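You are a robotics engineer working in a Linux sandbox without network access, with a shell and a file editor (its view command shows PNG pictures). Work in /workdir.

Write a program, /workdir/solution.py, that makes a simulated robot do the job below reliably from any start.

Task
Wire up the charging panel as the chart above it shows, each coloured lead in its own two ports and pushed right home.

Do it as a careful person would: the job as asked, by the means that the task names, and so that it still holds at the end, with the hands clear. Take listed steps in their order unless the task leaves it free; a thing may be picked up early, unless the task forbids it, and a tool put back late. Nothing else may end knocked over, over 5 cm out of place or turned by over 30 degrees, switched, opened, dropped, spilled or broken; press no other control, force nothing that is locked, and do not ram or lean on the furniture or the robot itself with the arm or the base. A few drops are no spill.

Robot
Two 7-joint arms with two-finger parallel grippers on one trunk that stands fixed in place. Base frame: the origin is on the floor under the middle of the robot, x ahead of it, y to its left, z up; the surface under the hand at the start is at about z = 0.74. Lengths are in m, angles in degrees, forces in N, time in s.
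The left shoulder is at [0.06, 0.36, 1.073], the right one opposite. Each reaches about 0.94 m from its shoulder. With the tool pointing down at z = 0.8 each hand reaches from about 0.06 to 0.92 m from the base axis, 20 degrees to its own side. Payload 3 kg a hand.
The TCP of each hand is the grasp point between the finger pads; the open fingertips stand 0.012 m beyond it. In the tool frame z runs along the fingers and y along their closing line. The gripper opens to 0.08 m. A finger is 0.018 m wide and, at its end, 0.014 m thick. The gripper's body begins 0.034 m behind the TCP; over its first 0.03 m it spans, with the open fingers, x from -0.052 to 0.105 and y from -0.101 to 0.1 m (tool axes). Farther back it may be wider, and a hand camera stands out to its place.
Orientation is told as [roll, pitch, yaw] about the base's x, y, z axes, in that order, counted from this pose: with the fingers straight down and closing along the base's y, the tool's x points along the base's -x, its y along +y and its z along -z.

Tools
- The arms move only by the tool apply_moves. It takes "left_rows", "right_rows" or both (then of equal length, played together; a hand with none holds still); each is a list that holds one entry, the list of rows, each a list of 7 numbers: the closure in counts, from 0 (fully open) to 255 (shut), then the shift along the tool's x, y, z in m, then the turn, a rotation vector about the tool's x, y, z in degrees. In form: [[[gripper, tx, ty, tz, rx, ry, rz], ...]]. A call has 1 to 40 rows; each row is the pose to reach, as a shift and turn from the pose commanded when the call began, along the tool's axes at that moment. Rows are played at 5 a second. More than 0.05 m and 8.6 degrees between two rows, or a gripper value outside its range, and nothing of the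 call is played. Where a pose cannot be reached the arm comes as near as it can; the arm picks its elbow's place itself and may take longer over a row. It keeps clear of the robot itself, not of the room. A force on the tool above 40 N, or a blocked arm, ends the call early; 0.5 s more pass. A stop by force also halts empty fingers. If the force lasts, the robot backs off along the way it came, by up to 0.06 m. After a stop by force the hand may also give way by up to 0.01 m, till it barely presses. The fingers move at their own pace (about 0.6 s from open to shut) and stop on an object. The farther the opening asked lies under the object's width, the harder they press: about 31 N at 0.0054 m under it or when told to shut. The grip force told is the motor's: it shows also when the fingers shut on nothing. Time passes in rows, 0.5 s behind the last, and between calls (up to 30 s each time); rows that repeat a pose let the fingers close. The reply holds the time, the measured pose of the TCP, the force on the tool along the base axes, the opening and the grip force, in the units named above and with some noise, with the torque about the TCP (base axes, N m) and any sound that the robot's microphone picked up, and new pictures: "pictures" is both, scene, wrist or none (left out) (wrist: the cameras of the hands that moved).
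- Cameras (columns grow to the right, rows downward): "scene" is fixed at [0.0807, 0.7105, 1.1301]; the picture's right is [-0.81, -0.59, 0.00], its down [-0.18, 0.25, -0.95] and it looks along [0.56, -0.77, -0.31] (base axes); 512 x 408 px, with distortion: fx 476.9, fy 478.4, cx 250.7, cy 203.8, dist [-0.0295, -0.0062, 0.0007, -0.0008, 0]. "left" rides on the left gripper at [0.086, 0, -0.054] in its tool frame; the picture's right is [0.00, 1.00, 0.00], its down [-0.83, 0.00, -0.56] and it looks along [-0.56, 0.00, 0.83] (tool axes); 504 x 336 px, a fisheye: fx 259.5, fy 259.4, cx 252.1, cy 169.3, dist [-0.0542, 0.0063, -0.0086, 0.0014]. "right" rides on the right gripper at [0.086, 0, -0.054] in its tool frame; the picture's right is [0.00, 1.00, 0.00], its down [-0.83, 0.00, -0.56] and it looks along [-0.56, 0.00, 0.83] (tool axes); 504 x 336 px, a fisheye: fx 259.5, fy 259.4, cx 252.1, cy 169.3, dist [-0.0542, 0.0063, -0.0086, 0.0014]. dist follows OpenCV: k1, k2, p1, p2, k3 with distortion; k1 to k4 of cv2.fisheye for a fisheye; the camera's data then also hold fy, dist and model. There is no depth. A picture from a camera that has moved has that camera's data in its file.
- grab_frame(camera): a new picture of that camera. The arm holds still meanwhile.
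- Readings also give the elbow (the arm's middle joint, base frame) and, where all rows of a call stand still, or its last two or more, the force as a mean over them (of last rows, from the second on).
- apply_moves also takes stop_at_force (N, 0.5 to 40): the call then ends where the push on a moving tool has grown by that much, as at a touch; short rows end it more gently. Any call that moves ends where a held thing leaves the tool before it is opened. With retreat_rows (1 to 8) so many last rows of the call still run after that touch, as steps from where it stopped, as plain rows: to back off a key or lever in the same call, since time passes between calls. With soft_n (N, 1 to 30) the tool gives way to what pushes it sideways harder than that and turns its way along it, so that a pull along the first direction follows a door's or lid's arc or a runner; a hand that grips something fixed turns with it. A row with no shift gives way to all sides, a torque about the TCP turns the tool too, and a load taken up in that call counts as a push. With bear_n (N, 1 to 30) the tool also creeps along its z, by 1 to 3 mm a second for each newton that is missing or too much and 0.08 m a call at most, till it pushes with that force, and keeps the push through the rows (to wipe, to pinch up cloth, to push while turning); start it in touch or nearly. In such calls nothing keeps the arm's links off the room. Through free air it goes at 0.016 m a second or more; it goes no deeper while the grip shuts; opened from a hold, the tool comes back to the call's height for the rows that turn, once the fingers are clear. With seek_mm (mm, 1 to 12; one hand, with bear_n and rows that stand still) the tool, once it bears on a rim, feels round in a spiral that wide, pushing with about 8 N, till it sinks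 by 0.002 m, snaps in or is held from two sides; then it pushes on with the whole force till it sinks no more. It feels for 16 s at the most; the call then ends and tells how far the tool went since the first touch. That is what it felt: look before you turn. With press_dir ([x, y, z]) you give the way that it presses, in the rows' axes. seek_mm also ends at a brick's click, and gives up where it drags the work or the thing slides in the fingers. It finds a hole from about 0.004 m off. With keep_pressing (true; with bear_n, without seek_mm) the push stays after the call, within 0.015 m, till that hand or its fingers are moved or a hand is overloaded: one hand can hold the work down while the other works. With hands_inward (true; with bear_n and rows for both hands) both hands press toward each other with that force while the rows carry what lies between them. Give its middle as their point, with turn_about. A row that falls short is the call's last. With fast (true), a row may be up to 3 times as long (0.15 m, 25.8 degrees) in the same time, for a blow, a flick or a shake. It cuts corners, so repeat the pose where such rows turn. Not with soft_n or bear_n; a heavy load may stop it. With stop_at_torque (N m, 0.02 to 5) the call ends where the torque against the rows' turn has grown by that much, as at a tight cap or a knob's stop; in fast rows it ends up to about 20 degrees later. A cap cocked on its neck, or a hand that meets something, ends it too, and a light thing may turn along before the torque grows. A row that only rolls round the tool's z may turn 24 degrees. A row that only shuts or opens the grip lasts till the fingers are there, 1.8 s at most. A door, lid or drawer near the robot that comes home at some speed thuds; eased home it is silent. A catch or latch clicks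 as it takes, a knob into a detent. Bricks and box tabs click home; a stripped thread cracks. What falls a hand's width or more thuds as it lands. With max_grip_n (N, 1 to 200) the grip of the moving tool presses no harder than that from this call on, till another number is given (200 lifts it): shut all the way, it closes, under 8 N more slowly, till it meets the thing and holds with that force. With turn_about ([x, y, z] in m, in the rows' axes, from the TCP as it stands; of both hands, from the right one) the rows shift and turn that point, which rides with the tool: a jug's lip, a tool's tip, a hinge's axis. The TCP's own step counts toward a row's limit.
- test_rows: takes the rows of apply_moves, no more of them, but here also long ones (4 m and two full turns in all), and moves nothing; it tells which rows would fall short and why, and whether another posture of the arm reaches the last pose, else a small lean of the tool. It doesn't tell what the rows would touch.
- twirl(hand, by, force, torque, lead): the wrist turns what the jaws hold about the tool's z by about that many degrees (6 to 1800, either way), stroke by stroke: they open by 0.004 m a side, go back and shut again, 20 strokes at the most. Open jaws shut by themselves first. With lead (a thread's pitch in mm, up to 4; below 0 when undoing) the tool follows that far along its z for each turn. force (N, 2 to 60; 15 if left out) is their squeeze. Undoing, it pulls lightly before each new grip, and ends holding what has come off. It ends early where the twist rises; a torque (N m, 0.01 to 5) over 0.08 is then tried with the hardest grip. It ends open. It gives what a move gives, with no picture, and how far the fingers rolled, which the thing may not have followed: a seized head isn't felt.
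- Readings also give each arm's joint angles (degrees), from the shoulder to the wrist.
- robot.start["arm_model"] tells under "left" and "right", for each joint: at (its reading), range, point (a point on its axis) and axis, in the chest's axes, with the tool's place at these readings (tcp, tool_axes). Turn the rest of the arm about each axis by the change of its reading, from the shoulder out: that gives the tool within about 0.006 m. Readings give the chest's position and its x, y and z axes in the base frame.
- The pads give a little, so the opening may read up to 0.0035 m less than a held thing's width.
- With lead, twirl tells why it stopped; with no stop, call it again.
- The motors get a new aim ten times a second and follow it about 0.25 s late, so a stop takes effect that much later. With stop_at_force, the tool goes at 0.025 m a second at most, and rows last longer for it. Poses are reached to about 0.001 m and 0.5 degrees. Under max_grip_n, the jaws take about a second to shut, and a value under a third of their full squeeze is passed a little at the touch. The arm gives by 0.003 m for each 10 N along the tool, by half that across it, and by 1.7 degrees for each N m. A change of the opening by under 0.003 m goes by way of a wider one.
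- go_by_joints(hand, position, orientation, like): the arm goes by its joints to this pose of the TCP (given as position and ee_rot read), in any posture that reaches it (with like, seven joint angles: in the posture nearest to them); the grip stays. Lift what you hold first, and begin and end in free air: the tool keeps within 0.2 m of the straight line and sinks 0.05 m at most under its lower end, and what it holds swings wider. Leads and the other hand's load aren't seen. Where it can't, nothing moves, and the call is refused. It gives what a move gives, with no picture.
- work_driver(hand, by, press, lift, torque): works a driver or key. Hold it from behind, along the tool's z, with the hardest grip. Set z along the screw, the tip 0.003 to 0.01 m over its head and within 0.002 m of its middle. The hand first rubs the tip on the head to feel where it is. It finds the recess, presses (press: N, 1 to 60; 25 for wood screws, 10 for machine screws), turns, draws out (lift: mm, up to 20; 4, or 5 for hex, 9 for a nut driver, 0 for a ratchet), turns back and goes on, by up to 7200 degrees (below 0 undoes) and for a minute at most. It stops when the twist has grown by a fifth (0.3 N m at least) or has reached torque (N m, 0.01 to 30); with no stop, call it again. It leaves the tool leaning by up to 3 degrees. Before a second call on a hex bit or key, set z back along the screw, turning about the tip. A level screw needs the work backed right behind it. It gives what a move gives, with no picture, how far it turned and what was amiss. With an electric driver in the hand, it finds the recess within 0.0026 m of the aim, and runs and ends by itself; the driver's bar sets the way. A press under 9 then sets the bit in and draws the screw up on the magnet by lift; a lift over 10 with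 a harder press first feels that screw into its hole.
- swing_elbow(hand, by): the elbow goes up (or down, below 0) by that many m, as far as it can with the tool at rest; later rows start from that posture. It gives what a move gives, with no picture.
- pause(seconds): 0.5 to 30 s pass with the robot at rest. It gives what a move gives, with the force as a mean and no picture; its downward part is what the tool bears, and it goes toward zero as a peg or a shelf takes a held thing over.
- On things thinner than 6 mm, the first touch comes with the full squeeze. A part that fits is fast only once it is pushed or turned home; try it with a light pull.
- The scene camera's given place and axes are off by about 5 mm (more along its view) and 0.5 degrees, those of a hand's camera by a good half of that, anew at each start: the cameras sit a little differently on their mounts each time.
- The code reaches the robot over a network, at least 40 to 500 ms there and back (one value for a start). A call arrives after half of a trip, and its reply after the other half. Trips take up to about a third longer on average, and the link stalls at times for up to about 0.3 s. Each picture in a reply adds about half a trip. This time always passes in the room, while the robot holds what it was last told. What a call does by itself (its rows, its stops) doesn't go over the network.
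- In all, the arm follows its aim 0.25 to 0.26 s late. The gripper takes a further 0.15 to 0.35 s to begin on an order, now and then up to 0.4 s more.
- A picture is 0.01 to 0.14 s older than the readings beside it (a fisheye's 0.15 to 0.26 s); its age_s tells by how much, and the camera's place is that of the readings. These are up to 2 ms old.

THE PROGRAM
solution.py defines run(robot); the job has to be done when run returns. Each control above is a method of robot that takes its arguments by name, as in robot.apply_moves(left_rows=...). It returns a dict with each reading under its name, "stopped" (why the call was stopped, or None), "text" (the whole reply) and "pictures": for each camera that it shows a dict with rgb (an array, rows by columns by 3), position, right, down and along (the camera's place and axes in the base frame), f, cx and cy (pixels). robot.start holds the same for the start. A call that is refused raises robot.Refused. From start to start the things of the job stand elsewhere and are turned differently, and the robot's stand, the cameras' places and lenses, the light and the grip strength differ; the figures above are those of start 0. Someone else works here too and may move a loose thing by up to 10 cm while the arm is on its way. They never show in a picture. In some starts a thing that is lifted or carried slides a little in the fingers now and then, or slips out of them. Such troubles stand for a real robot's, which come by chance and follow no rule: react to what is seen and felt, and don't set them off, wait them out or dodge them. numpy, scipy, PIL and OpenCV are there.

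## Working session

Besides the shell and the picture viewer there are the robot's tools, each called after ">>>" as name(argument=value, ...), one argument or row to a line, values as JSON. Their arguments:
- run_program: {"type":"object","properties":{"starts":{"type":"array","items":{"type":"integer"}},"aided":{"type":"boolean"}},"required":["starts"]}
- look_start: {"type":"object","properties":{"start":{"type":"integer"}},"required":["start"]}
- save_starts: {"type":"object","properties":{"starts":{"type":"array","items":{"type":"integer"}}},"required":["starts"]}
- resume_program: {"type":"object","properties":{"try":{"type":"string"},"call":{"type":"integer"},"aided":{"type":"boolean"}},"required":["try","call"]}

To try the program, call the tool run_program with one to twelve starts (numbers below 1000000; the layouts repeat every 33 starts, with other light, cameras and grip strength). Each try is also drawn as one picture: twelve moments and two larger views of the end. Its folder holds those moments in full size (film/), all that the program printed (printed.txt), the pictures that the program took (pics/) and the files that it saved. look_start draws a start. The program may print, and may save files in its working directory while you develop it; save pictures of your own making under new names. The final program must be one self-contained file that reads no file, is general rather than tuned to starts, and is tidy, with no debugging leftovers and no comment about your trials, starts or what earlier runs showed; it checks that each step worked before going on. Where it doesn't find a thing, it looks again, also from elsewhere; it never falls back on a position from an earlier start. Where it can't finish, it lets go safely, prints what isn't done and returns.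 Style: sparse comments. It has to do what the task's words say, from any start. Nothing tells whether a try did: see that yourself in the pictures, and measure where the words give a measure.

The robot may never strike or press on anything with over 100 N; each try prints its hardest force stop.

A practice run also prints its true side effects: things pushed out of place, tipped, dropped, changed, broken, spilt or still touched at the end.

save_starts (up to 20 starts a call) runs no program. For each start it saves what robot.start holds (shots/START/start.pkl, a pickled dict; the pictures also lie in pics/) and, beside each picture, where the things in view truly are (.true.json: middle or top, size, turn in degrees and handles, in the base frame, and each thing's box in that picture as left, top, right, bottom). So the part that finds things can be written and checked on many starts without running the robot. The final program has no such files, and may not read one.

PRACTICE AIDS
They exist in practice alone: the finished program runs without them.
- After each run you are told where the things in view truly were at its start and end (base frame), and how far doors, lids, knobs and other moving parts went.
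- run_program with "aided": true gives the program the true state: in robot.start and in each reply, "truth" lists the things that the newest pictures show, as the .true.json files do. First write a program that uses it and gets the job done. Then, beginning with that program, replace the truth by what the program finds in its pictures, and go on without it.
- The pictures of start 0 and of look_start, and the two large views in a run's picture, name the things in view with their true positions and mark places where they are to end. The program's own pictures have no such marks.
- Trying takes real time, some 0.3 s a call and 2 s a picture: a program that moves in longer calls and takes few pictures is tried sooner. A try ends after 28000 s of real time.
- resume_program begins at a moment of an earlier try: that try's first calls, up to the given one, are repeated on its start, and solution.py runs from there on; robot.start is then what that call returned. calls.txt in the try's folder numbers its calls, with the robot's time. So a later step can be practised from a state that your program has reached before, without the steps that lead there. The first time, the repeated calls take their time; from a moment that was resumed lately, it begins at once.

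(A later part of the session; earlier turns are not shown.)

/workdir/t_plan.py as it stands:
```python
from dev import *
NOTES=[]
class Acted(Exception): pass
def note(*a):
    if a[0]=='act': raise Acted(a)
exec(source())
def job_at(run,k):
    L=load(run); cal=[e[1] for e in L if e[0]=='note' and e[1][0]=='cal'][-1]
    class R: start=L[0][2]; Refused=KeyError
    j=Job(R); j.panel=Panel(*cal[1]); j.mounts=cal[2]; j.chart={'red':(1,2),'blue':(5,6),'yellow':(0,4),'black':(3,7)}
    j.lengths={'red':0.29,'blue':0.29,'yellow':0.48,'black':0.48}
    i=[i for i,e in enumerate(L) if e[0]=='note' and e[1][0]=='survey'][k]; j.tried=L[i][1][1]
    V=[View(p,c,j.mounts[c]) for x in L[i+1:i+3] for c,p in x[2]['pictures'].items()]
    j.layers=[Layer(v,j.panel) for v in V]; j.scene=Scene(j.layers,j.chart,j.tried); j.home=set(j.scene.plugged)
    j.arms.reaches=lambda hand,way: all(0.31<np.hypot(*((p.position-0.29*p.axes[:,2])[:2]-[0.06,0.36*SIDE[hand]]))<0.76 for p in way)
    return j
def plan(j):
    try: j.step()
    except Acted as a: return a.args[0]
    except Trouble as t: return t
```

```bash
cd /workdir && sed -n 640,1180p solution.py
```

```text
        for index in np.flatnonzero((best > 0.3) & (best == maximum_filter(best, 21))):
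            which, angle = np.unravel_index(scores[:, index].argmax(), scores[:, index].shape)
            other = at_cells(maximum_filter(self.maps[colours[which]], 2), lines[index, angle])
            distance, half = CABLE_STEP * (steps[index] - 7), int(2 + 2.5 / np.sin(np.radians(angles[angle])))
            # The lower lead is the one whose colour is interrupted more.
            stretch = own[max(index - half, 0):index + half + 1]
            kept = stretch.min() / max(np.median(own), 0.3) if distance > -0.008 else 0.6
            if other[16 - half:17 + half].min() > kept * np.r_[other[:9], other[-9:]].mean():
                found.append((distance, colours[which]))
        return found

    def lying_over(self, plug, length):
        return [(distance, colour) for distance, colour in self.covers[id(plug)] if distance < length]

    def is_clear(self, *poses):
        """Whether the hand keeps off the boxes, the chart, the plugged ports and what stands beside the panel."""
        out, left, height = self.panel.local(np.vstack([p.position + HAND_POINTS @ p.axes.T for p in poses])).T
        hits = (out < 0.001) & (height < BOX_HEIGHT) | (out < 0.02 - CHART_DEPTH)
        hits |= (np.abs(left) > WORK_HALF) & (height < BOX_HEIGHT)
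        for port in self.plugged:
            hits |= (out < 0.048) & (height < PORT_HEIGHT + 0.011) & (np.abs(left - PORT_OFFSETS[port]) < 0.022)
        return not hits.any()


class Job:
    def __init__(self, robot):
        self.arms = Arms(robot)
        self.mounts = {hand: np.zeros(6) for hand in HANDS}
        self.panel = self.sightings = self.bench = self.chart = self.scene = None
        self.lengths = {}
        self.tried, self.home = set(), set()
        self.failures, self.missed = Counter(), []

    # Looking

    def look(self, poses):
        reply = self.arms.move({hand: [pose] for hand, pose in poses.items()}, hold=2, pictures="wrist")
        return [View(reply["pictures"][hand], hand, self.mounts[hand]) for hand in poses]

    def look_with_both(self, out, left, height, heading=0.0, tilt=0.0):
        places = {hand: self.panel.world(out, SIDE[hand] * left, height) for hand in HANDS}
        return self.look({hand: Pose(places[hand], self.panel.heading + heading, tilt) for hand in HANDS})

    def calibrate(self, views, within):
        self.sightings = [sighting for view in views for sighting in sight_ports(view, self.panel, within)]
        if len(self.sightings) < 6:
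            raise Trouble("too few ports in sight")
        self.panel, self.mounts = adjust(self.sightings, self.panel, self.mounts)

    def find_panel(self):
        for x, y, z, tilt in ((0.52, 0.22, 1.02, 35), (0.56, 0.16, 0.98, 28), (0.5, 0.28, 1.04, 25)):
            try:
                views = self.look({hand: Pose(np.array([x, y * SIDE[hand], z]), 0.0, tilt) for hand in HANDS})
                score, self.panel = search_panel(views)
                if score < 0.2:
                    continue
                self.calibrate(views, 0.012)
                views += self.look_with_both(0.15, 0.19, 0.21)
                self.calibrate(views, 0.012)
                views += self.look_with_both(0.13, 0.19, 0.14, 22, 22) + self.look_with_both(0.13, 0.19, 0.14, -22, 22)
                self.calibrate(views, 0.012)
                self.calibrate(views, 0.004)
                return
            except Trouble:
                continue
        raise Trouble("the panel's ports were not found")

    def find_chart(self):
        for out, left, height, tilt in ((0.16, 0.17, 0.42, 35), (0.2, 0.15, 0.45, 35), (0.13, 0.2, 0.44, 30)):
            for view in self.look_with_both(out, left, height, tilt=tilt):
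                self.chart = read_chart(view, self.panel)
                if self.chart:
                    self.lengths = {colour: self.span(colour) + 0.15 for colour in self.chart}
                    return
        raise Trouble("the chart could not be read")

    def survey(self, places=((0.19, 0.25), (0.26, 0.22), (0.14, 0.29))):
        """Maps the bench from above, from other places too while a plug is missing, and parks the hands."""
        for hand in HANDS:
            self.arms.set_jaws(hand, FULL_WIDTH)
        for left, height in places:
            views = self.look_with_both(0.07, left, height, tilt=-8) + self.look_with_both(0.19, left, height, tilt=-36)
            self.scene = Scene([Layer(view, self.panel) for view in views], self.chart, self.tried)
            if len(self.scene.plugged) + sum(map(len, self.scene.loose.values())) == len(PORT_OFFSETS):
                break
        self.home &= self.scene.plugged
        if any("pop" in sound for sound in self.arms.heard):
            self.home.clear()
        self.arms.heard.clear()
        for colour in self.chart:
            self.lengths[colour] = self.scene.cable_length(colour) or self.lengths[colour]
        self.arms.park()

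    def feel_bench(self):
        """Touches the bench where nothing lies, as the pictures leave its height a few millimetres open."""
        arms, room = self.arms, self.scene.room(COLOURS)
        spots = bench_spots(np.arange(0.1, 0.27, 0.02), np.arange(-0.26, 0.27, 0.02))
        pose = self.on_bench(self.panel.world(*spots[at_cells(room, spots).argmax()]), self.panel.heading, 0.0)
        hand = HANDS[int(pose.position[1] < 0)]
        arms.set_jaws(hand, CABLE_JAWS)
        arms.move({hand: [self.raised(pose, TRAVEL_HEIGHT), self.raised(pose, 0.06)]})
        arms.move({hand: [pose.shifted(0.012 * UP)]}, step=0.01, hold=1, stop_at_force=8)
        for _ in range(4):
            before = arms.pose(hand).position[2]
            if arms.creep(hand, pose.shifted(-0.01 * UP)) and before - arms.pose(hand).position[2] < 0.001:
                break
        else:
            raise Trouble("the bench was not felt")
        self.bench = arms.pose(hand).position[2] - TIP_HEIGHT[0.0]
        self.panel, self.mounts = adjust(self.sightings, self.panel, self.mounts, self.bench)
        self.release(hand, CABLE_JAWS)

    # Planning

    def span(self, colour):
        return np.ptp(PORT_OFFSETS[list(self.chart[colour])])

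    def is_short(self, colour):
        return self.span(colour) < 0.2

    def free_ports(self, colour):
        return [port for port in self.chart[colour] if port not in self.scene.plugged]

    def port_for(self, plug):
        """Left plug to left port, so that the lead doesn't cross itself."""
        ports, plugs = self.free_ports(plug.colour), self.scene.loose[plug.colour]
        if len(plugs) == len(ports):
            return ports[plug is not plugs[0]]
        return min(ports, key=lambda port: np.linalg.norm(self.panel.ports[port] - plug.middle))

    def berth(self, colour):
        """How far this lead's loose plugs have to lie from where another lead will be laid."""
        return 0.01 if self.is_short(colour) else 0.028

    def in_way_of(self, colour, points, margin):
        """Whether these points lie where this lead will be laid."""
        out, left, _ = np.moveaxis(self.panel.local(points), -1, 0)
        aside = np.abs(left - PORT_OFFSETS[list(self.chart[colour])].mean()) - self.span(colour) / 2
        return (aside < margin) & (out < (0.25 if self.is_short(colour) else 0.2) + margin)

    def blockers(self, colour):
        """Other leads' loose plugs that this lead would bury, or that lie on it by their cables."""
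        scene, half = self.scene, self.lengths[colour] / 2
        over = {other for plug in scene.loose[colour] for _, other in scene.lying_over(plug, half + 0.01)}
        own = scene.room([colour])
        found = []
        for other, plugs in scene.loose.items():
            if other == colour or not plugs or self.failures["clear", other] > 2:
                continue
            found += [plug for plug in plugs if self.in_way_of(colour, plug.middle, self.berth(other))]
            if other in over and self.is_short(colour) and len(scene.loose[colour]) == 2:
                nearest = min(plugs, key=lambda plug: at_cells(own, self.panel.local(plug.at([0, -0.05]))).sum())
                if all(top != colour for _, top in scene.lying_over(nearest, 0.2)):
                    found = [nearest] + [plug for plug in found if plug is not nearest]
        return sorted(found, key=lambda plug: (self.is_short(plug.colour), bool(scene.lying_over(plug, 0.15))))

    def effort(self, colour):
        scene, half = self.scene, self.lengths[colour] / 2
        clearing = sum(1 + self.is_short(plug.colour) + 2 * bool(scene.lying_over(plug, 0.15))
                       for plug in self.blockers(colour))
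        return clearing + 0.5 * sum(bool(scene.lying_over(plug, half + 0.01)) for plug in scene.loose[colour])

    def turn_of(self, colour):
        """Sorts the leads: stubborn ones last, short ones before long ones, and then the easiest first."""
        short, loose = self.is_short(colour), len(self.scene.loose[colour])
        return self.failures["lead", colour] // 4, not short, loose * short, self.effort(colour)

    def outer_first(self, plugs):
        return sorted(plugs, key=lambda plug: -abs(PORT_OFFSETS[self.port_for(plug)]))

    def step(self):
        """Does the next thing; each lead gets a clear place before it is plugged in."""
        scene = self.scene
        if scene.plugged - self.home:
            self.push_again(min(scene.plugged - self.home))
            return
        waiting = [colour for colour in self.chart if scene.loose[colour]]
        if not waiting:
            self.tried.update(range(len(PORT_OFFSETS)))
            raise Trouble("a plug is nowhere to be seen")
        colour = min(waiting, key=self.turn_of)
        self.failures["lead", colour] += 0.5
        for plug in self.blockers(colour):
            self.failures["clear", plug.colour] += 1
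            pair = scene.loose[plug.colour]
            if len(pair) == 2 and self.is_short(plug.colour) and self.bring_lead(plug.colour, clear_of=colour):
                return
            outer = len(pair) == 2 and not self.is_short(plug.colour) and plug is self.outer_first(pair)[0]
            if outer and self.plug_in(plug) or self.shift(plug):
                return
        plugs = self.outer_first(scene.loose[colour])
        if self.is_short(colour) and len(plugs) == 2:
            far = max(np.linalg.norm(plug.middle - self.panel.ports[self.port_for(plug)]) for plug in plugs) > 0.19
            if far and self.bring_lead(colour):
                return
        elif self.plug_in(plugs[0]) or self.shift(plugs[0]):
            return
        if not any(map(self.plug_in, plugs)) and not any(map(self.shift, plugs)):
            self.failures["lead", colour] += 4
            raise Trouble(f"there is no way to take hold of the {colour} lead")

    def hand_for(self, way):
        """The hand that can follow these poses, the nearer one first."""
        leftward = np.mean([pose.position[1] for pose in way]) > 0
        for hand in HANDS if leftward else HANDS[::-1]:
            headings = np.array([pose.heading for pose in way])
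            if np.ptp(wrist_heading(hand, headings) - headings) < 1 and self.arms.reaches(hand, way):
                return hand
        return None

    def raised(self, pose, height):
        return pose.shifted((self.panel.bench + height - pose.position[2]) * UP)

    def over(self, pose):
        """The pose raised to where the hand can come in over everything; lower away from the boxes."""
        return self.raised(pose, np.interp(self.panel.local(pose.position)[0], [0.12, 0.2], [TRAVEL_HEIGHT, 0.13]))

    def on_bench(self, point, heading, tilt):
        return self.raised(Pose(point, heading, tilt), TIP_HEIGHT[tilt])

    def at_port(self, port, out):
        height = PORT_HEIGHT - BODY_RADIUS + TIP_HEIGHT[TILT]
        return Pose(self.panel.world(out, PORT_OFFSETS[port], height), self.panel.heading, TILT)

    def way_to_port(self, plug, port):
        """From over a plug down to it, and with it to its port, where it has to arrive level."""
        grasp = self.on_bench(plug.at(-GRIP_BACK), self.panel.heading + wrap(plug.heading - self.panel.heading), TILT)
        raised_tail = np.sin(np.radians(plug.dip)) * ((BODY_HALF + GRIP_BACK) * UP + BODY_RADIUS * unit(plug.heading))
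        grasp = grasp.shifted(raised_tail)._replace(tilt=TILT - plug.dip)
        return [self.over(grasp), grasp, self.raised(grasp, 0.078),
                self.raised(self.at_port(port, 0.09), 0.078), self.at_port(port, PIN_END + GRIP_BACK + 0.012),
                self.at_port(port, GRIP_BACK), self.raised(self.at_port(port, BODY_HALF + GRIP_BACK), TRAVEL_HEIGHT)]

    def free_places(self, plug):
        """Places where a plug would lie free, out of the way and easy to pick up, the best first."""
        scene, panel = self.scene, self.panel
        out, left, heading = (values.ravel() for values in np.meshgrid(
            np.arange(0.09, 0.34, 0.02), np.arange(-0.3, 0.31, 0.02), panel.heading + np.arange(-75, 76, 15.0)))
        middles, axes = panel.world(out[:, None], left[:, None], BODY_RADIUS), unit(heading).T
        foreign = [colour for colour in COLOURS if colour != plug.colour]
        waiting = [colour for colour in foreign if scene.loose[colour]]
        spots = panel.local(middles[:, None] + np.array([0.03, 0.01, -0.012, -0.04])[:, None] * axes[:, None])
        cost = 300 * np.maximum([0.015, 0.03, 0.042, 0.032] - at_cells(scene.room(foreign), spots), 0).sum(1)
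        cost += 8 * np.linalg.norm(middles - plug.middle, axis=1) + np.abs(heading - panel.heading) / 90
        cost += 10 * np.maximum(out - 0.24, 0) + 5 * (np.linalg.norm(middles - plug.middle, axis=1) < 0.025)
        for colour in waiting:
            first = self.is_short(colour) or not self.is_short(plug.colour) and not any(map(self.is_short, waiting))
            for weight, margin in ((20, 0.01), (3, 0.025)):
                cost += weight * first * self.in_way_of(colour, middles, self.berth(plug.colour) + margin)
        for other in scene.others(plug):
            cost += 200 * np.maximum(0.055 - np.linalg.norm(middles - other.middle, axis=1), 0)
        anchor, way, length = self.anchor(plug)
        courses, strain = lay_cable(anchor, way, middles + SLEEVE_END * axes, -axes, length)
        local = panel.local(courses)
        cost += strain / 12 + 100 * (np.linalg.norm(courses[:, -1] - anchor, axis=1) > 0.85 * length)
        cost += 60 * np.maximum(np.abs(local[..., :2]).max(1) - [0.43, 0.35], 0).sum(1)
        for colour in waiting:
            cost += (12 if self.is_short(colour) else 3) * (at_cells(scene.room([colour]), local[:, 8:]).min(1) < 0.012)
        for best in np.argsort(cost)[:60]:
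            yield Plug(plug.colour, middles[best], heading[best], cost[best])

    def anchor(self, plug):
        """The far end of a plug's cable: its place, the way the cable leaves it, and the length from there."""
        length = self.lengths[plug.colour]
        for other in self.scene.others(plug):
            if other.colour == plug.colour:
                return other.at(SLEEVE_END), -other.axis, length
        for port in self.scene.plugged.intersection(self.chart[plug.colour]):
            return self.panel.world(BODY_HALF - SLEEVE_END, PORT_OFFSETS[port], BODY_RADIUS), -self.panel.into, length
        return plug.at(SLEEVE_END - 0.1), -plug.axis, length

    def pinches(self, plug, first, last):
        """(distance from the sleeve, pose) for each free stretch of a plug's cable, the hand either way round."""
        course = self.scene.course(plug)
        if len(self.free_ports(plug.colour)) < 2:
            last = min(last, self.lengths[plug.colour] - 0.13)
        for index in range(round(first / CABLE_STEP), min(round(last / CABLE_STEP) + 1, len(course) - 2)):
            heading = heading_of(course[index - 2] - course[index + 2])
            missed = any(np.linalg.norm((course[index] - spot)[:2]) < 0.012 for spot in self.missed)
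            if not missed and not self.scene.is_crowded(plug.colour, course[index], heading, 0.007, CABLE_JAWS):
                for flip in sorted((0, 180), key=lambda flip: abs(wrap(heading + flip - self.panel.heading))):
                    pose = self.on_bench(course[index], wrap(heading + flip), 0.0)
                    if self.scene.is_clear(pose):
                        yield index * CABLE_STEP, pose

    # Moving leads by their cables

    def shift(self, plug):
        """Lays a plug in a free place, or else draws it along its cable; False if neither can be done."""
        covered = min([distance for distance, _ in self.scene.lying_over(plug, 0.14)] + [0.14])
        pinches = list(self.pinches(plug, 0.016, covered))[:6]
        places = (place for place in self.free_places(plug) if self.can_take_from(place, self.port_for(plug)))
        for place in islice(places, 4 if pinches else 0):
            for distance, pinch in pinches:
                heading = pinch.heading + wrap(place.heading - plug.heading)
                end = self.raised(Pose(place.at(SLEEVE_END - distance), heading, 0.0), TIP_HEIGHT[0.0] + 0.004)
                lift = (0.04 + distance) * UP
                way = [pinch, pinch.shifted(lift), end.shifted(lift + 0.6 * distance * place.axis), end]
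                if self.has_slack(plug, distance, way) and self.carry_cable(plug.colour, way):
                    return True
        for distance, pinch in islice(self.pinches(plug, 0.016, 0.3), 8):
            course = self.scene.course(plug)
            index = round(distance / CABLE_STEP)
            pull = 0.07 * unit(heading_of(course[index + 2] - course[index - 2])) - 0.04 * self.panel.into
            out, left, _ = self.panel.local(pinch.position + pull)
            end = pinch._replace(position=self.panel.world(np.clip(out, 0.15, 0.38), np.clip(left, -0.25, 0.25), 0.018))
            way = [pinch, self.raised(pinch, 0.022), self.raised(end, 0.022), end]
            if self.has_slack(plug, distance, way) and self.carry_cable(plug.colour, way):
                return True
        return False

    def has_slack(self, plug, distance, way):
        """Whether a cable, pinched so far from this plug, can go this way without tugging at a port."""
        anchor, _, length = self.anchor(plug)
        farthest = max(np.linalg.norm(pose.position - anchor) for pose in way[1:])
        return len(self.free_ports(plug.colour)) == 2 or farthest < length - distance - 0.02

    def can_take_from(self, plug, port):
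        way = self.way_to_port(plug, port)
        return self.scene.is_clear(way[1], way[1].shifted(0.012 * self.panel.into)) and self.hand_for(way) is not None

    def landing(self, colour, clear_of):
        """Where to lay a short lead: (out, left) of its plugs, before its ports or else out of another lead's way."""
        middle = PORT_OFFSETS[list(self.chart[colour])].mean()
        if clear_of:
            places = bench_spots(np.arange(0.115, 0.28, 0.02), np.arange(-0.26, 0.27, 0.01))
        else:
            places = bench_spots([0.115, 0.13], middle + np.linspace(-0.035, 0.035, 15))
        room = self.scene.room([other for other in COLOURS if other != colour])
        plugs = places[:, None] + bench_spots([-0.025, 0, 0.025], [-0.042, 0.042])
        cable = places[:, None] + np.vstack([bench_spots([0.07, 0.11], [-0.038, 0.038]), [0.135, 0, 0]])
        cost = 20 * np.linalg.norm(places - [0.115, middle, 0], axis=1)
        cost += 100 * np.maximum(0.045 - at_cells(room, plugs), 0).sum(1)
        cost += 50 * np.maximum(0.02 - at_cells(room, cable), 0).sum(1)
        if clear_of:
            cost += 30 * self.in_way_of(clear_of, self.panel.world(*np.moveaxis(plugs, -1, 0)[..., None]), 0.02).any(1)
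        return places[cost.argmin(), :2]

    def bring_lead(self, colour, clear_of=None):
        """Lifts a short lead by its middle and lays it down again pins first; False if it can't be pinched."""
        scene, panel, half = self.scene, self.panel, self.lengths[colour] / 2
        front, left = self.landing(colour, clear_of)
        pinches = [pinch for plug in scene.loose[colour] for pinch in self.pinches(plug, half - 0.04, half + 0.04)]
        for _, pinch in sorted(pinches, key=lambda pinch: abs(pinch[0] - half))[:8]:
            heading = pinch.heading + (panel.heading - pinch.heading) % 180 - 90
            hang = half + 0.07
            profile = (0.005, hang + 0.07), (-0.005, hang), (half - 0.06, 0.068), (half - 0.01, 0.018)
            way = [pinch, self.raised(pinch, hang + 0.07)]
            way += [Pose(panel.world(front + out, left, height), heading, 0.0) for out, height in profile]
            if self.carry_cable(colour, way):
                return True
        return False

    def carry_cable(self, colour, way):
        """Pinches a cable at the first pose and lets go of it at the last; False if no hand can."""
        arms, above = self.arms, self.over(way[0])
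        hand = self.scene.is_clear(*way) and self.hand_for([above] + way)
        if not hand:
            return False
        self.missed.append(way[0].position)
        arms.set_jaws(hand, CABLE_JAWS)
        arms.move({hand: [above]}, step=0.045, swing=8)
        layer = Layer(self.look({hand: self.raised(way[0], 0.08)})[0], self.panel)
        arms.settle(hand, self.onto_cable(layer, colour, way[0]))
        if not 0.001 < arms.grip(hand) < 0.0055:
            raise Trouble(f"the {colour} cable is not between the fingers")
        # Should the cable catch on the way, a plug of it that is in its port needs another push.
        seated = self.home.intersection(self.chart[colour])
        self.home -= seated
        arms.move({hand: way[1:3]}, step=0.02, swing=6, hold=2)
        if arms.width(hand) < 0.001:
            raise Trouble(f"the {colour} cable slipped away")
        arms.move({hand: way[3:-1] + [way[-1].shifted(0.012 * UP)]}, step=0.015)
        self.home |= seated
        self.missed.clear()
        arms.move({hand: way[-1:]}, step=0.004, stop_at_force=6)
        self.release(hand, CABLE_JAWS)
        return True

    def onto_cable(self, layer, colour, pinch):
        """Centres a pinch on the cable in a close picture."""
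        side, offsets = unit(pinch.heading + 90), np.linspace(-0.008, 0.008, 33)
        lines = (self.raised(pinch, 0.003).position + offsets[:, None, None] * side
                 + np.linspace(-0.008, 0.008, 9)[:, None] * unit(pinch.heading))
        share = gaussian_filter1d(layer.look_up(layer.shares[colour], lines).mean(1), 3)
        if share.max() < 0.35:
            raise Trouble(f"the {colour} cable is no longer there")
        return pinch.shifted(offsets[share.argmax()] * side)

    def release(self, hand, width, back=0.0):
        self.arms.jaws(hand, width)
        self.arms.move({hand: [self.arms.pose(hand).shifted(0.03 * UP - back * self.panel.into)]}, step=0.012)
        self.arms.move({hand: [self.raised(self.arms.pose(hand), TRAVEL_HEIGHT)]})

    # Plugging in

    def plug_in(self, plug):
        """Picks a plug up and pushes it into its port; False if it can't be gripped as it lies."""
        arms, scene, port = self.arms, self.scene, self.port_for(plug)
        way = self.way_to_port(plug, port)
        if self.failures["grip", port] >= 2:
            self.failures["grip", port] = 0
            return False
        # Close to a plug its own shadow passes for black.
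        crowded = scene.is_crowded(plug.colour, plug.at(-0.01), plug.heading, 0.012, PLUG_JAWS, shadow="black")
        if crowded or scene.lying_over(plug, 0.03):
            return False
        hand = scene.is_clear(*way[1:4]) and self.hand_for(way)
        if not hand:
            return False
        self.failures["grip", port] += 1
        arms.set_jaws(hand, PLUG_JAWS)
        arms.move({hand: way[:1]}, step=0.045, swing=8)
        way = self.way_to_port(self.look_closely(hand, plug, way[1]), port)
        if way[1].tilt < TILT - 1 and not scene.is_clear(way[1]):
            raise Trouble(f"the {plug.colour} plug lies too near the boxes")
        arms.settle(hand, way[1])
        if not 0.0115 < arms.grip(hand) < 0.016:
            raise Trouble(f"the {plug.colour} plug is not square between the fingers")
        held = arms.pose(hand)
        if not arms.reaches(hand, way[2:]):
            raise Trouble(f"the arm cannot take the {plug.colour} plug to its port from here")
        ready = way[4].shifted((held.position - way[1].position) @ UP * UP)
        try:
            arms.move({hand: way[2:4]}, step=0.02, swing=6)
            arms.move({hand: [ready]}, step=0.012, hold=1)
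            self.tried.add(port)
            snapped = self.enter(hand, ready)
        except Trouble:
            if self.depth(hand) > 0.012 and arms.width(hand) > 0.008:
                self.tried.discard(port)
                here = arms.pose(hand).shifted(-0.015 * self.panel.into)
                way_back = [here, self.raised(here, 0.078), way[2], held.shifted(0.006 * UP)]
                arms.move({hand: way_back}, step=0.015, swing=6)
            raise
        self.failures.clear()
        self.missed.clear()
        self.release(hand, PLUG_JAWS, 0.008)
        if snapped:
            self.home.add(port)
        return True

    def look_closely(self, hand, plug, grasp):
        """The plug as it shows from just over it; taken as level unless that fits badly."""
        layers = [Layer(self.look({hand: self.raised(grasp, height)})[0], self.panel) for height in (0.12, 0.065)]
        seen = fit_plug(plug, layers)
        if seen.score < 0.8:
            dipping = fit_plug(plug, layers, dip_play=5.0)
            seen = dipping if dipping.dip > 0 and dipping.score > seen.score else seen
        if seen.score < 0.6 or np.linalg.norm(seen.middle - plug.middle) > 0.008:
            raise Trouble(f"the {plug.colour} plug is not where it was")
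        return seen

    def depth(self, hand):
        """How far the held plug still is from home, if it sits in the fingers as it was gripped."""
        return self.panel.local(self.arms.pose(hand).position)[0] - BODY_HALF - GRIP_BACK

    def enter(self, hand, ready):
        """Feels the pin into its port and pushes; tells whether it snapped home."""
        arms = self.arms
        for spiral in (5, 9):
            if arms.width(hand) < 0.008:
                raise Trouble("the plug slipped away")
            arms.move({hand: [ready]}, step=0.006, hold=1, within=0.004)
            snapped = arms.press(hand, self.panel.into, SEEK_PUSH, seek_mm=spiral)
            if snapped or self.depth(hand) < 0.012:
                # The snap can come a little before the bottom.
                snapped |= arms.press(hand, self.panel.into, FIRM_PUSH)
            if snapped or self.depth(hand) < 0.01:
                return snapped
            arms.move({hand: [arms.pose(hand).shifted(-0.012 * self.panel.into)]}, step=0.006)
        raise Trouble("the plug did not go in")

    def push_again(self, port):
        """Takes a fresh grip on a plug that is in its port but was not heard to snap, and pushes it home."""
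        arms, grasp = self.arms, self.at_port(port, BODY_HALF + GRIP_BACK + 0.004)
        hand = self.hand_for([self.raised(grasp, TRAVEL_HEIGHT), grasp, self.at_port(port, GRIP_BACK)])
        if not hand:
            raise Trouble("a port is out of reach")
        arms.set_jaws(hand, PLUG_JAWS)
        arms.move({hand: [self.raised(grasp, TRAVEL_HEIGHT), grasp.shifted(0.025 * UP)]})
        arms.move({hand: [grasp]}, step=0.005, hold=1, stop_at_force=6)
        if arms.grip(hand) < 0.008:
            self.tried.discard(port)
            raise Trouble("there is no plug in the port")
        self.failures["push", port] += 1
        snapped = arms.press(hand, self.panel.into, FIRM_PUSH)
        self.release(hand, PLUG_JAWS, 0.008)
        if snapped or self.failures["push", port] > 1:
            self.home.add(port)

    # The whole job

    def back_off(self):
        """Lowers what a hand still holds, lets go and rises."""
        arms = self.arms
        for hand in HANDS if self.panel else ():
            pose = arms.pose(hand)
            out, _, height = self.panel.local(pose.position)
            with suppress(Trouble):
                if arms.closure[hand] == 255 and arms.width(hand) > 0.001 and out > 0.075 and height > 0.025:
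                    arms.move({hand: [self.raised(pose, 0.02)]}, step=0.005, stop_at_force=4)
            for _ in range(6):
                low = self.panel.local(arms.pose(hand).position)[2] < TRAVEL_HEIGHT - 0.03
                if low or arms.closure[hand] == 255:
                    with suppress(Trouble):
                        self.release(hand, PLUG_JAWS, 0.008)
        arms.park()

    def looks_done(self):
        """Looks once more from another place, as a plug that lies below its port can pass for one in it."""
        self.survey(places=[(0.32, 0.25)])
        return len(self.home) == len(PORT_OFFSETS)

    def work(self):
        self.find_panel()
        self.find_chart()
        for _ in range(MOST_STEPS):
            try:
                self.survey()
                if self.bench is None:
                    self.feel_bench()
                elif len(self.home) < len(PORT_OFFSETS):
                    self.step()
                elif self.looks_done():
                    return
            except Trouble as trouble:
                print(f"A step failed and will be planned afresh: {trouble}.")
                self.back_off()
        raise Trouble("it took too many steps")


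def run(robot):
    job = Job(robot)
    try:
        job.work()
        print("All four leads are in their ports and pushed home.")
    except Trouble as trouble:
        job.back_off()
        left = [colour for colour in COLOURS if not job.chart or not job.home.issuperset(job.chart[colour])]
        print(f"Not done: {', '.join(left)} lead(s); {trouble}.")
```

```bash
cd /workdir && python t_pics.py 033_start723494 8 17 2>&1 | tail -5; sed -n 1,420p solution.py
```

```text
[0.75  0.023 0.786]
 c7 c7 s8 s22 c30 s46 c53 c54 s74 c81 s95 c101 c102 s118 c124 c126 s143 c150 s163 c169 c170 s186 c192 s204 c210 c211 s226 c232 c233 s249 s261 c267 c268 s284 s296 c301 c302 s317 s329 c336 s347 c353 c354 s368 c374 c375 s390 c396 c397 s411 s415
"""Wires the charging panel as its chart shows: every lead into its two ports, pushed home."""
from collections import Counter, namedtuple
from contextlib import suppress
from itertools import islice

import cv2
import numpy as np
from scipy.ndimage import distance_transform_edt, gaussian_filter1d, map_coordinates, maximum_filter
from scipy.optimize import least_squares, minimize
from scipy.spatial.transform import Rotation

HANDS = ("left", "right")
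COLOURS = ("red", "blue", "yellow", "black")
SIDE = {"left": 1, "right": -1}
UP = np.array([0.0, 0.0, 1.0])
DOWN = np.diag([-1.0, 1.0, -1.0])
FULL_WIDTH = 0.08

# With the wrist close to the shoulder the arm is too folded to move truly.
SHOULDER = np.array([0.06, 0.36])
WRIST_BACK = 0.29
LEAST_REACH = 0.31

# Where the left hand waits (the right one opposite), and an arm's joints there.
PARK = np.array([0.54, 0.68, 1.0])
PARK_JOINTS = np.array([-33.0, 10.0, 0.0, 117.0, 0.0, 53.0, -33.0])

# The panel: its ports along the face (from the middle of the row, leftmost first) and the chart behind it.
PORT_OFFSETS = np.array([0.2888, 0.2308, 0.1222, 0.0642, -0.0658, -0.1238, -0.2308, -0.2888])
PORT_RADIUS = 0.0105
PORT_HEIGHT = 0.046
CHART_DEPTH = 0.109
CHART_HEIGHT = 0.289
CHART_OFFSETS = np.array([0.168, 0.125, 0.069, 0.026, -0.03, -0.073, -0.129, -0.172])
BOX_HEIGHT = 0.145
BASE_LIP = 0.022

# The part of the bench that is mapped, and the steps of the maps and of a traced cable.
BENCH_DEPTH = 0.48
BENCH_HALF = 0.43
BENCH_LEFT_EDGE = 0.387
CELL = 0.001
CABLE_STEP = 0.008

# A plug, along its axis from the middle of its body.
BODY_RADIUS = 0.0075
BODY_HALF = 0.016
SLEEVE_END = -0.026
PIN_END = 0.034

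# Plugs are gripped at the back with a tilted hand, which keeps its body off the boxes when they are home.
TILT = 28.0
GRIP_BACK = 0.0125
PLUG_JAWS = 0.027
CABLE_JAWS = 0.018
FINGER = 0.014
TIP_HEIGHT = {0.0: 0.0123, TILT: 0.015}
TRAVEL_HEIGHT = 0.2
WORK_HALF = 0.43
SEEK_PUSH = 16
FIRM_PUSH = 26
MOST_STEPS = 48


def unit(degrees):
    return np.array([np.cos(np.radians(degrees)), np.sin(np.radians(degrees)), np.zeros_like(degrees)])


def wrap(degrees):
    return (degrees + 180.0) % 360.0 - 180.0


class View:
    """A hand camera's picture with its fisheye model, corrected by the camera's mounting error."""

    def __init__(self, picture, hand, mount):
        self.hand = hand
        self.rgb = np.asarray(picture["rgb"], np.float32)
        self.focal = np.array([picture["f"], picture["fy"]])
        self.centre = np.array([picture["cx"], picture["cy"]])
        self.dist = np.asarray(picture["dist"], float)
        left, _, right = np.linalg.svd(np.array([picture["right"], picture["down"], picture["along"]], float))
        self.given = np.asarray(picture["position"], float), left @ right
        self.remount(mount)

    def remount(self, mount):
        position, axes = self.given
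        self.position = position + axes.T @ mount[:3]
        self.axes = Rotation.from_rotvec(mount[3:]).as_matrix() @ axes

    def project(self, points):
        local = (np.asarray(points) - self.position) @ self.axes.T
        radius = np.hypot(local[..., 0], local[..., 1])
        angle = np.minimum(np.arctan2(radius, local[..., 2]), 1.3)
        sq, k = angle * angle, self.dist
        bent = angle * (1 + sq * (k[0] + sq * (k[1] + sq * (k[2] + sq * k[3]))))
        return local[..., :2] * (bent / np.maximum(radius, 1e-9))[..., None] * self.focal + self.centre

    def sees(self, pixels):
        """True inside the lens circle and clear of the hand's own fingers and body."""
        rows, cols = self.rgb.shape[:2]
        u, v = pixels[..., 0], pixels[..., 1]
        inside = np.hypot(u - self.centre[0], v - self.centre[1]) < 0.95 * self.focal[0]
        return inside & (u > 2) & (u < cols - 3) & (v > 2) & (v < self.centre[1] + 0.24 * self.focal[1])

    def sample(self, points, image=None):
        pixels = self.project(points).astype(np.float32)
        image = self.rgb if image is None else image
        return cv2.remap(image, pixels[..., 0], pixels[..., 1], cv2.INTER_LINEAR, borderMode=cv2.BORDER_REPLICATE)


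def grid(origin, across, down, cols, rows):
    """The points of a plane, laid out like a picture."""
    return origin + np.arange(cols)[None, :, None] * across + np.arange(rows)[:, None, None] * down


def disc_response(rgb, radius):
    """How much each pixel looks like the middle of an evenly coloured disc (radius in pixels)."""
    level = np.log(rgb + 8.0)
    half = int(1.5 * radius) + 1
    r = np.hypot(*np.mgrid[-half:half + 1, -half:half + 1]) / radius
    means, spread = [], 0.0
    for inner, outer in ((0.35, 0.85), (1.15, 1.45)):
        ring = np.clip(np.minimum(r - inner, outer - r) * radius + 0.5, 0, 1).astype(np.float32)
        ring /= ring.sum()
        mean = cv2.filter2D(level, -1, ring)
        means.append(mean)
        spread = spread + np.sqrt(np.maximum(cv2.filter2D(level * level, -1, ring) - mean * mean, 0).sum(2))
    contrast = np.linalg.norm(means[0] - means[1], axis=2)
    return contrast / (contrast + spread + 0.05)


class Panel:
    """The row of ports: its middle and the heading that leads into them."""

    def __init__(self, x, y, z, heading):
        self.middle = np.array([x, y, z])
        self.heading = heading
        self.into, self.left = unit(heading), unit(heading + 90)
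        self.ports = self.middle + PORT_OFFSETS[:, None] * self.left
        self.bench = z - PORT_HEIGHT

    def local(self, points):
        """(distance in front of the face, distance to the left, height over the bench)"""
        d = np.asarray(points) - self.middle
        return np.stack([-d @ self.into, d @ self.left, d[..., 2] + PORT_HEIGHT], -1)

    def world(self, out, left, height):
        return self.middle - out * self.into + left * self.left + (height - PORT_HEIGHT) * UP


def search_panel(views):
    """Sweeps upright planes through the room for the one on which the eight ports line up."""
    step, cols, rows = 0.003, 400, 44
    shifts = np.round((PORT_OFFSETS[0] - PORT_OFFSETS) / step).astype(int)
    best = (0.0, None)
    for heading in (0, -4, 4, -8, 8, -12, 12):
        for x in np.arange(0.62, 0.93, 0.01):
            plane = grid(np.array([x, 0, 0.85]) + 0.6 * unit(heading + 90), -step * unit(heading + 90), -step * UP,
                         cols, rows)
            found = [maximum_filter(disc_response(v.sample(plane), PORT_RADIUS / step), 3) * v.sees(v.project(plane))
                     for v in views]
            found = np.mean(np.square(found), axis=0)
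            score = sum(found[:, s:cols - shifts[-1] + s] for s in shifts) / len(shifts)
            row, col = np.unravel_index(score.argmax(), score.shape)
            if score[row, col] > best[0]:
                best = score[row, col], Panel(*(plane[row, col] - PORT_OFFSETS[0] * unit(heading + 90)), heading)
        if best[0] > 0.3:
            break
    return best


def sight_ports(view, panel, within):
    """(view, port, pixel) for every empty port that shows near where it is expected."""
    step, half = 0.0005, 64
    angles = np.radians(np.arange(0, 360, 10))
    circle = PORT_RADIUS * (np.cos(angles)[:, None] * panel.left + np.sin(angles)[:, None] * UP)
    sightings = []
    for index, port in enumerate(panel.ports):
        sight = port - view.position
        if not view.sees(view.project(port + 1.3 * circle)).all() or sight @ panel.into < 0.5 * np.linalg.norm(sight):
            continue
        patch = grid(port + half * step * (panel.left + UP), -step * panel.left, -step * UP, 2 * half + 1, 2 * half + 1)
        response = disc_response(view.sample(patch), PORT_RADIUS / step)
        near = np.linalg.norm(patch - port, axis=2) < within
        peak = np.unravel_index((response * near).argmax(), response.shape)
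        if response[peak] < 0.5:
            continue

        def rim(shift, start=patch[peak]):
            middle = start + 0.001 * (shift[0] * panel.left + shift[1] * UP)
            inner, outer = view.sample(middle + np.array([0.88 * circle, 1.12 * circle]))
            return -np.linalg.norm((inner - outer).mean(0))

        shift = minimize(rim, [0, 0], method="Nelder-Mead",
                         options={"initial_simplex": [[0, 0], [1, 0], [0, 1]], "xatol": 0.03, "fatol": 1e-2}).x
        sightings.append((view, index, view.project(patch[peak] + 0.001 * (shift[0] * panel.left + shift[1] * UP))))
    return sightings


def adjust(sightings, panel, mounts, bench=None):
    """Fits the panel's place and both cameras' mounting errors, to the felt height of the bench too if given."""
    usual = np.tile([0.003] * 3 + [0.005] * 3, 2)
    views = {view for view, _, _ in sightings}

    def errors(values):
        ports = Panel(*values[:4]).ports
        for view in views:
            view.remount(values[4:].reshape(2, 6)[HANDS.index(view.hand)])
        misses = [(view.project(ports[index]) - pixel) / 0.3 for view, index, pixel in sightings]
        felt = 0.0 if bench is None else (values[2] - PORT_HEIGHT - bench) / 0.0002
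        return np.concatenate(misses + [values[4:] / usual, np.full(20, felt)])

    start = np.concatenate([panel.middle, [panel.heading], *(mounts[hand] for hand in HANDS)])
    fit = least_squares(errors, start, loss="soft_l1", x_scale=np.concatenate([[0.003] * 3, [0.5], usual]))
    return Panel(*fit.x[:4]), dict(zip(HANDS, fit.x[4:].reshape(2, 6)))


def read_chart(view, panel):
    """Each colour's two ports, from the row of dots on the chart; None unless every colour shows twice."""
    step = 0.002
    plane = grid(panel.world(-CHART_DEPTH, 0.23, CHART_HEIGHT + 0.04), -step * panel.left, -step * UP, 230, 75)
    rgb = view.sample(plane)
    response = maximum_filter(disc_response(rgb, 0.008 / step) * view.sees(view.project(plane)), 3)
    shifts = np.round((CHART_OFFSETS[0] - CHART_OFFSETS) / step).astype(int)
    score = sum(response[:40, s:230 - shifts[-1] + s] for s in shifts)
    row, col = np.unravel_index(score.argmax(), score.shape)
    paper = np.percentile(rgb[row + 12:, col:col + shifts[-1]], 70, axis=(0, 1))
    dots = cv2.blur(rgb, (3, 3))[row, col + shifts] / paper
    inks = np.array([[0.85, 0.2, 0.2], [0.22, 0.42, 0.85], [0.98, 0.82, 0.2], [0.15, 0.15, 0.15]])
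    misses = np.linalg.norm(dots[:, None] - inks, axis=2)
    chart = {colour: tuple(np.flatnonzero(misses.argmin(1) == i).tolist()) for i, colour in enumerate(COLOURS)}
    return chart if misses.min(1).max() < 0.35 and all(len(ports) == 2 for ports in chart.values()) else None


class Layer:
    """One picture laid flat on the bench: how much of each lead's colour every spot holds (0 to 1)."""

    def __init__(self, view, panel):
        self.view, self.panel = view, panel
        points = bench_grid(panel, BODY_RADIUS)
        rgb = view.sample(points) + 4.0
        seen = view.sees(view.project(points))
        wood = np.median(rgb[seen & on_bench(panel.local(points), 0.02)], axis=0)
        red, green, blue = np.moveaxis(rgb / wood, 2, 0)
        disc = cv2.getStructuringElement(cv2.MORPH_ELLIPSE, (31, 31))
        light = cv2.blur(cv2.morphologyEx(cv2.blur(green, (3, 3)), cv2.MORPH_CLOSE, disc), (9, 9))
        red, green, blue = red / light, green / light, blue / light
        bluish = np.clip(0.5 + 8 * np.maximum(blue - 1.0, blue - 1.75 * green), 0, 1)
        shares = {"red": (red - green) / 0.5, "blue": bluish * (blue - green) / 0.8, "yellow": (green - blue) / 0.7}
        shares["black"] = (1 - bluish) * (0.9 - red) / 0.55 - 2 * np.clip(shares["red"] - 0.15, 0, 1)
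        self.shares = {colour: np.clip(share, 0, 1) for colour, share in shares.items()}
        self.seen = seen.astype(np.float32)

    def look_up(self, image, points):
        """The image's values along the lines of sight through these points."""
        eye, local = self.panel.local(self.view.position), self.panel.local(points)
        flat = eye + (local - eye) * ((eye[2] - BODY_RADIUS) / (eye[2] - local[..., 2:]))
        return at_cells(image, flat)


def bench_grid(panel, height):
    return grid(panel.world(0, BENCH_HALF, height), -CELL * panel.left, -CELL * panel.into,
                round(2 * BENCH_HALF / CELL), round(BENCH_DEPTH / CELL))


def bench_spots(outs, lefts):
    return np.array([[out, left, 0.0] for out in outs for left in lefts])


def at_cells(image, local):
    cells = np.array([local[..., 0] / CELL, (BENCH_HALF - local[..., 1]) / CELL])
    return map_coordinates(image, cells.reshape(2, -1), order=1).reshape(local.shape[:-1])


def on_bench(local, margin):
    return (local[..., 0] > BASE_LIP + margin) & (local[..., 1] < BENCH_LEFT_EDGE - margin)


def merge(layers, height):
    """Colour maps of the bench at one height, each spot taken from the nearest view that shows it."""
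    panel = layers[0].panel
    points = bench_grid(panel, height)
    seen = np.array([layer.look_up(layer.seen, points) > 0.99 for layer in layers])
    sights = np.array([np.linalg.norm(points - layer.view.position, axis=2) for layer in layers])
    nearest, usable = np.where(seen, sights, np.inf).argmin(0), seen.any(0) & on_bench(panel.local(points), 0.0)
    return {colour: usable * np.choose(nearest, [layer.look_up(layer.shares[colour], points) for layer in layers])
            for colour in COLOURS}


class Plug(namedtuple("Plug", "colour middle heading score dip", defaults=[0.0])):
    """A plug: the middle of its body, the way its pin points, and how far it dips when the cable lifts its tail."""

    @property
    def axis(self):
        return unit(self.heading) * np.cos(np.radians(self.dip)) - UP * np.sin(np.radians(self.dip))

    def at(self, along):
        return self.middle + np.multiply.outer(along, self.axis)


def find_plugs(colour, share, panel):
    """The plug-shaped patches of a colour map, best first."""
    share = cv2.morphologyEx(share, cv2.MORPH_CLOSE, cv2.getStructuringElement(cv2.MORPH_ELLIPSE, (7, 7)))
    share = share / np.maximum(maximum_filter(cv2.blur(share, (5, 5)), 21), 0.45)
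    body = [(a, b) for a in (-13, -7, 0, 7, 13) for b in (-5, 5)]
    beside = [(a, b) for a in (-12, -6, 0, 6, 12) for b in (-12, 12)]
    ends = [(22, -6), (22, 6), (24, -5), (24, 5), (-23, -9), (-23, 9), (-25, -8), (-25, 8)]
    tail, nose = [(-21, 0), (-24, -2), (-24, 2), (-30, 0), (-36, 0)], [(25, -3), (25, 3), (39, 0), (43, 0), (47, 0)]
    parts = [(body, 0.85), (beside, -0.5), (ends, -0.4), (tail, 0.15), (nose, -0.2)]
    spots = 0.001 * np.concatenate([part for part, _ in parts])
    weights = np.concatenate([[weight / len(part)] * len(part) for part, weight in parts])
    headings = np.arange(0, 360, 6)
    axes, sides = unit(headings).T, unit(headings + 90).T
    offsets = spots[None, :, :1] * axes[:, None] + spots[None, :, 1:] * sides[:, None]
    rows, cols = np.nonzero(cv2.blur(share, (9, 9))[::2, ::2] > 0.55)
    middles = bench_grid(panel, BODY_RADIUS)[2 * rows, 2 * cols]
    scores = np.array([at_cells(share, panel.local(middle + offsets)) @ weights for middle in middles])
    plugs = []
    while scores.size and scores.max() > 0.5 and len(plugs) < 4:
        best, heading = np.unravel_index(scores.argmax(), scores.shape)
        plug = Plug(colour, middles[best], wrap(headings[heading]), scores.max())
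        plugs.append(plug)
        apart = middles - plug.middle
        scores[(np.abs(apart @ plug.axis + 0.009) < 0.037) & (np.abs(apart @ unit(plug.heading + 90)) < 0.012)] = 0
    return plugs


def outline(plug, radius, eye):
    """Points on the edge of the plug's body as seen from a place, and the ways out of it there."""
    sight = (plug.middle - eye) / np.linalg.norm(plug.middle - eye)
    side = np.cross(sight, plug.axis)
    side /= np.linalg.norm(side)
    along, top = np.cross(side, sight), np.cross(side, plug.axis)
    top *= np.sign(top @ along)
    points = [plug.at(a) + s * radius * side for a in np.linspace(-0.011, 0.011, 7) for s in (-1, 1)]
    ways = [s * side for _ in range(7) for s in (-1, 1)]
    for end in (-1, 1):
        for angle in np.radians([-44, -36, -28, 28, 36, 44] if end > 0 else [-52, -46, 46, 52]):
            rim = np.sin(angle) * side + np.cos(angle) * end * top
            points.append(plug.at(end * BODY_HALF) + 0.007 * rim)
            ways.append(end * along)
    return np.array(points), np.array(ways)


def fit_plug(plug, layers, dip_play=0.01):
    """Moves a plug's outline onto its edges in the pictures. Its score becomes the part that fits."""
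    def posed(values):
        return plug._replace(middle=0.001 * values[:3], heading=values[3], dip=values[5])

    values = np.concatenate([1000 * plug.middle, [plug.heading, 7.0, plug.dip]])
    layers = [layer for layer in layers if layer.look_up(layer.seen, plug.at([-0.025, 0.025])).min() > 0.99]
    if not layers:
        return plug._replace(score=0.0)
    lying = 1000 * (layers[0].panel.bench + BODY_RADIUS)
    for reach in (0.007, 0.004, 0.003):
        steps, edges = np.linspace(-reach, reach, 29), []
        for layer in layers:
            eye = layer.view.position
            points, ways = outline(posed(values), 0.001 * values[4], eye)
            lines = points[:, None] + steps[:, None] * ways[:, None]
            share = layer.look_up(layer.shares[plug.colour], lines)
            fall = gaussian_filter1d(-share, 0.0007 / (steps[1] - steps[0]), order=1) / (steps[1] - steps[0])
            edges.append((eye, fall.max(1) > 80, lines[np.arange(len(lines)), fall.argmax(1)] - eye))

        def errors(values):
            misses = []
            for eye, good, rays in edges:
                points, ways = outline(posed(values), 0.001 * values[4], eye)
                length = np.linalg.norm(points - eye, axis=1)
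                miss = eye + rays * (length / np.linalg.norm(rays, axis=1))[:, None] - points
                misses.append(((miss * ways).sum(1) / (0.0003 + 0.002 * length))[good])
            rise = values[2] - lying - 1000 * BODY_HALF * np.sin(np.radians(abs(values[5])))
            return np.concatenate(misses + [[rise / 1.5, (values[4] - 7.0) / 0.7, (values[5] - plug.dip) / dip_play]])

        fit = least_squares(errors, values, loss="soft_l1")
        values = fit.x
    return posed(values)._replace(score=np.sum(np.abs(fit.fun[:-3]) < 2) / sum(len(e[1]) for e in edges))


def trace(plug, maps, panel):
    """The cable's course from a plug's sleeve on, every CABLE_STEP; it may pass under other leads."""
    own = maps[plug.colour]
    others = np.max([share for colour, share in maps.items() if colour != plug.colour], axis=0)
    bends, ahead = np.arange(-36, 37, 3), np.linspace(0.5, 2.0, 4) * CABLE_STEP
    course, heading, hidden = [plug.at(SLEEVE_END)], plug.heading + 180, 0
    while len(course) < 0.7 / CABLE_STEP and hidden < 5:
        lines = panel.local(course[-1] + unit(heading + bends).T[:, None] * ahead[:, None])
        found, covered = at_cells(own, lines).mean(1), at_cells(others, lines).mean(1)
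        best = np.argmax(found + 0.15 * covered - (bends / 60) ** 2)
        hidden = 0 if found[best] > 0.15 else hidden + (1 if covered[best] > 0.25 else 2)
        heading += bends[best]
        course.append(course[-1] + CABLE_STEP * unit(heading))
    return np.array(course[:len(course) - 2])


class Trouble(Exception):
    """A step did not go as planned."""


class Pose(namedtuple("Pose", "position heading tilt roll", defaults=[0.0])):
    """A hand's pose: the fingers point down, swung up toward the heading by the tilt."""

    @property
    def axes(self):
        return Rotation.from_euler("xyz", [self.roll, -self.tilt, self.heading], degrees=True).as_matrix() @ DOWN

    def shifted(self, shift):
        return self._replace(position=self.position + shift)


def wrist_heading(hand, heading):
    """The same heading, counted the way round that this wrist can turn."""
    return wrap(heading + 70 * SIDE[hand]) - 70 * SIDE[hand]


class Arms:
    """Turns poses into rows, and keeps the newest readings and all that was heard."""

    def __init__(self, robot):
```

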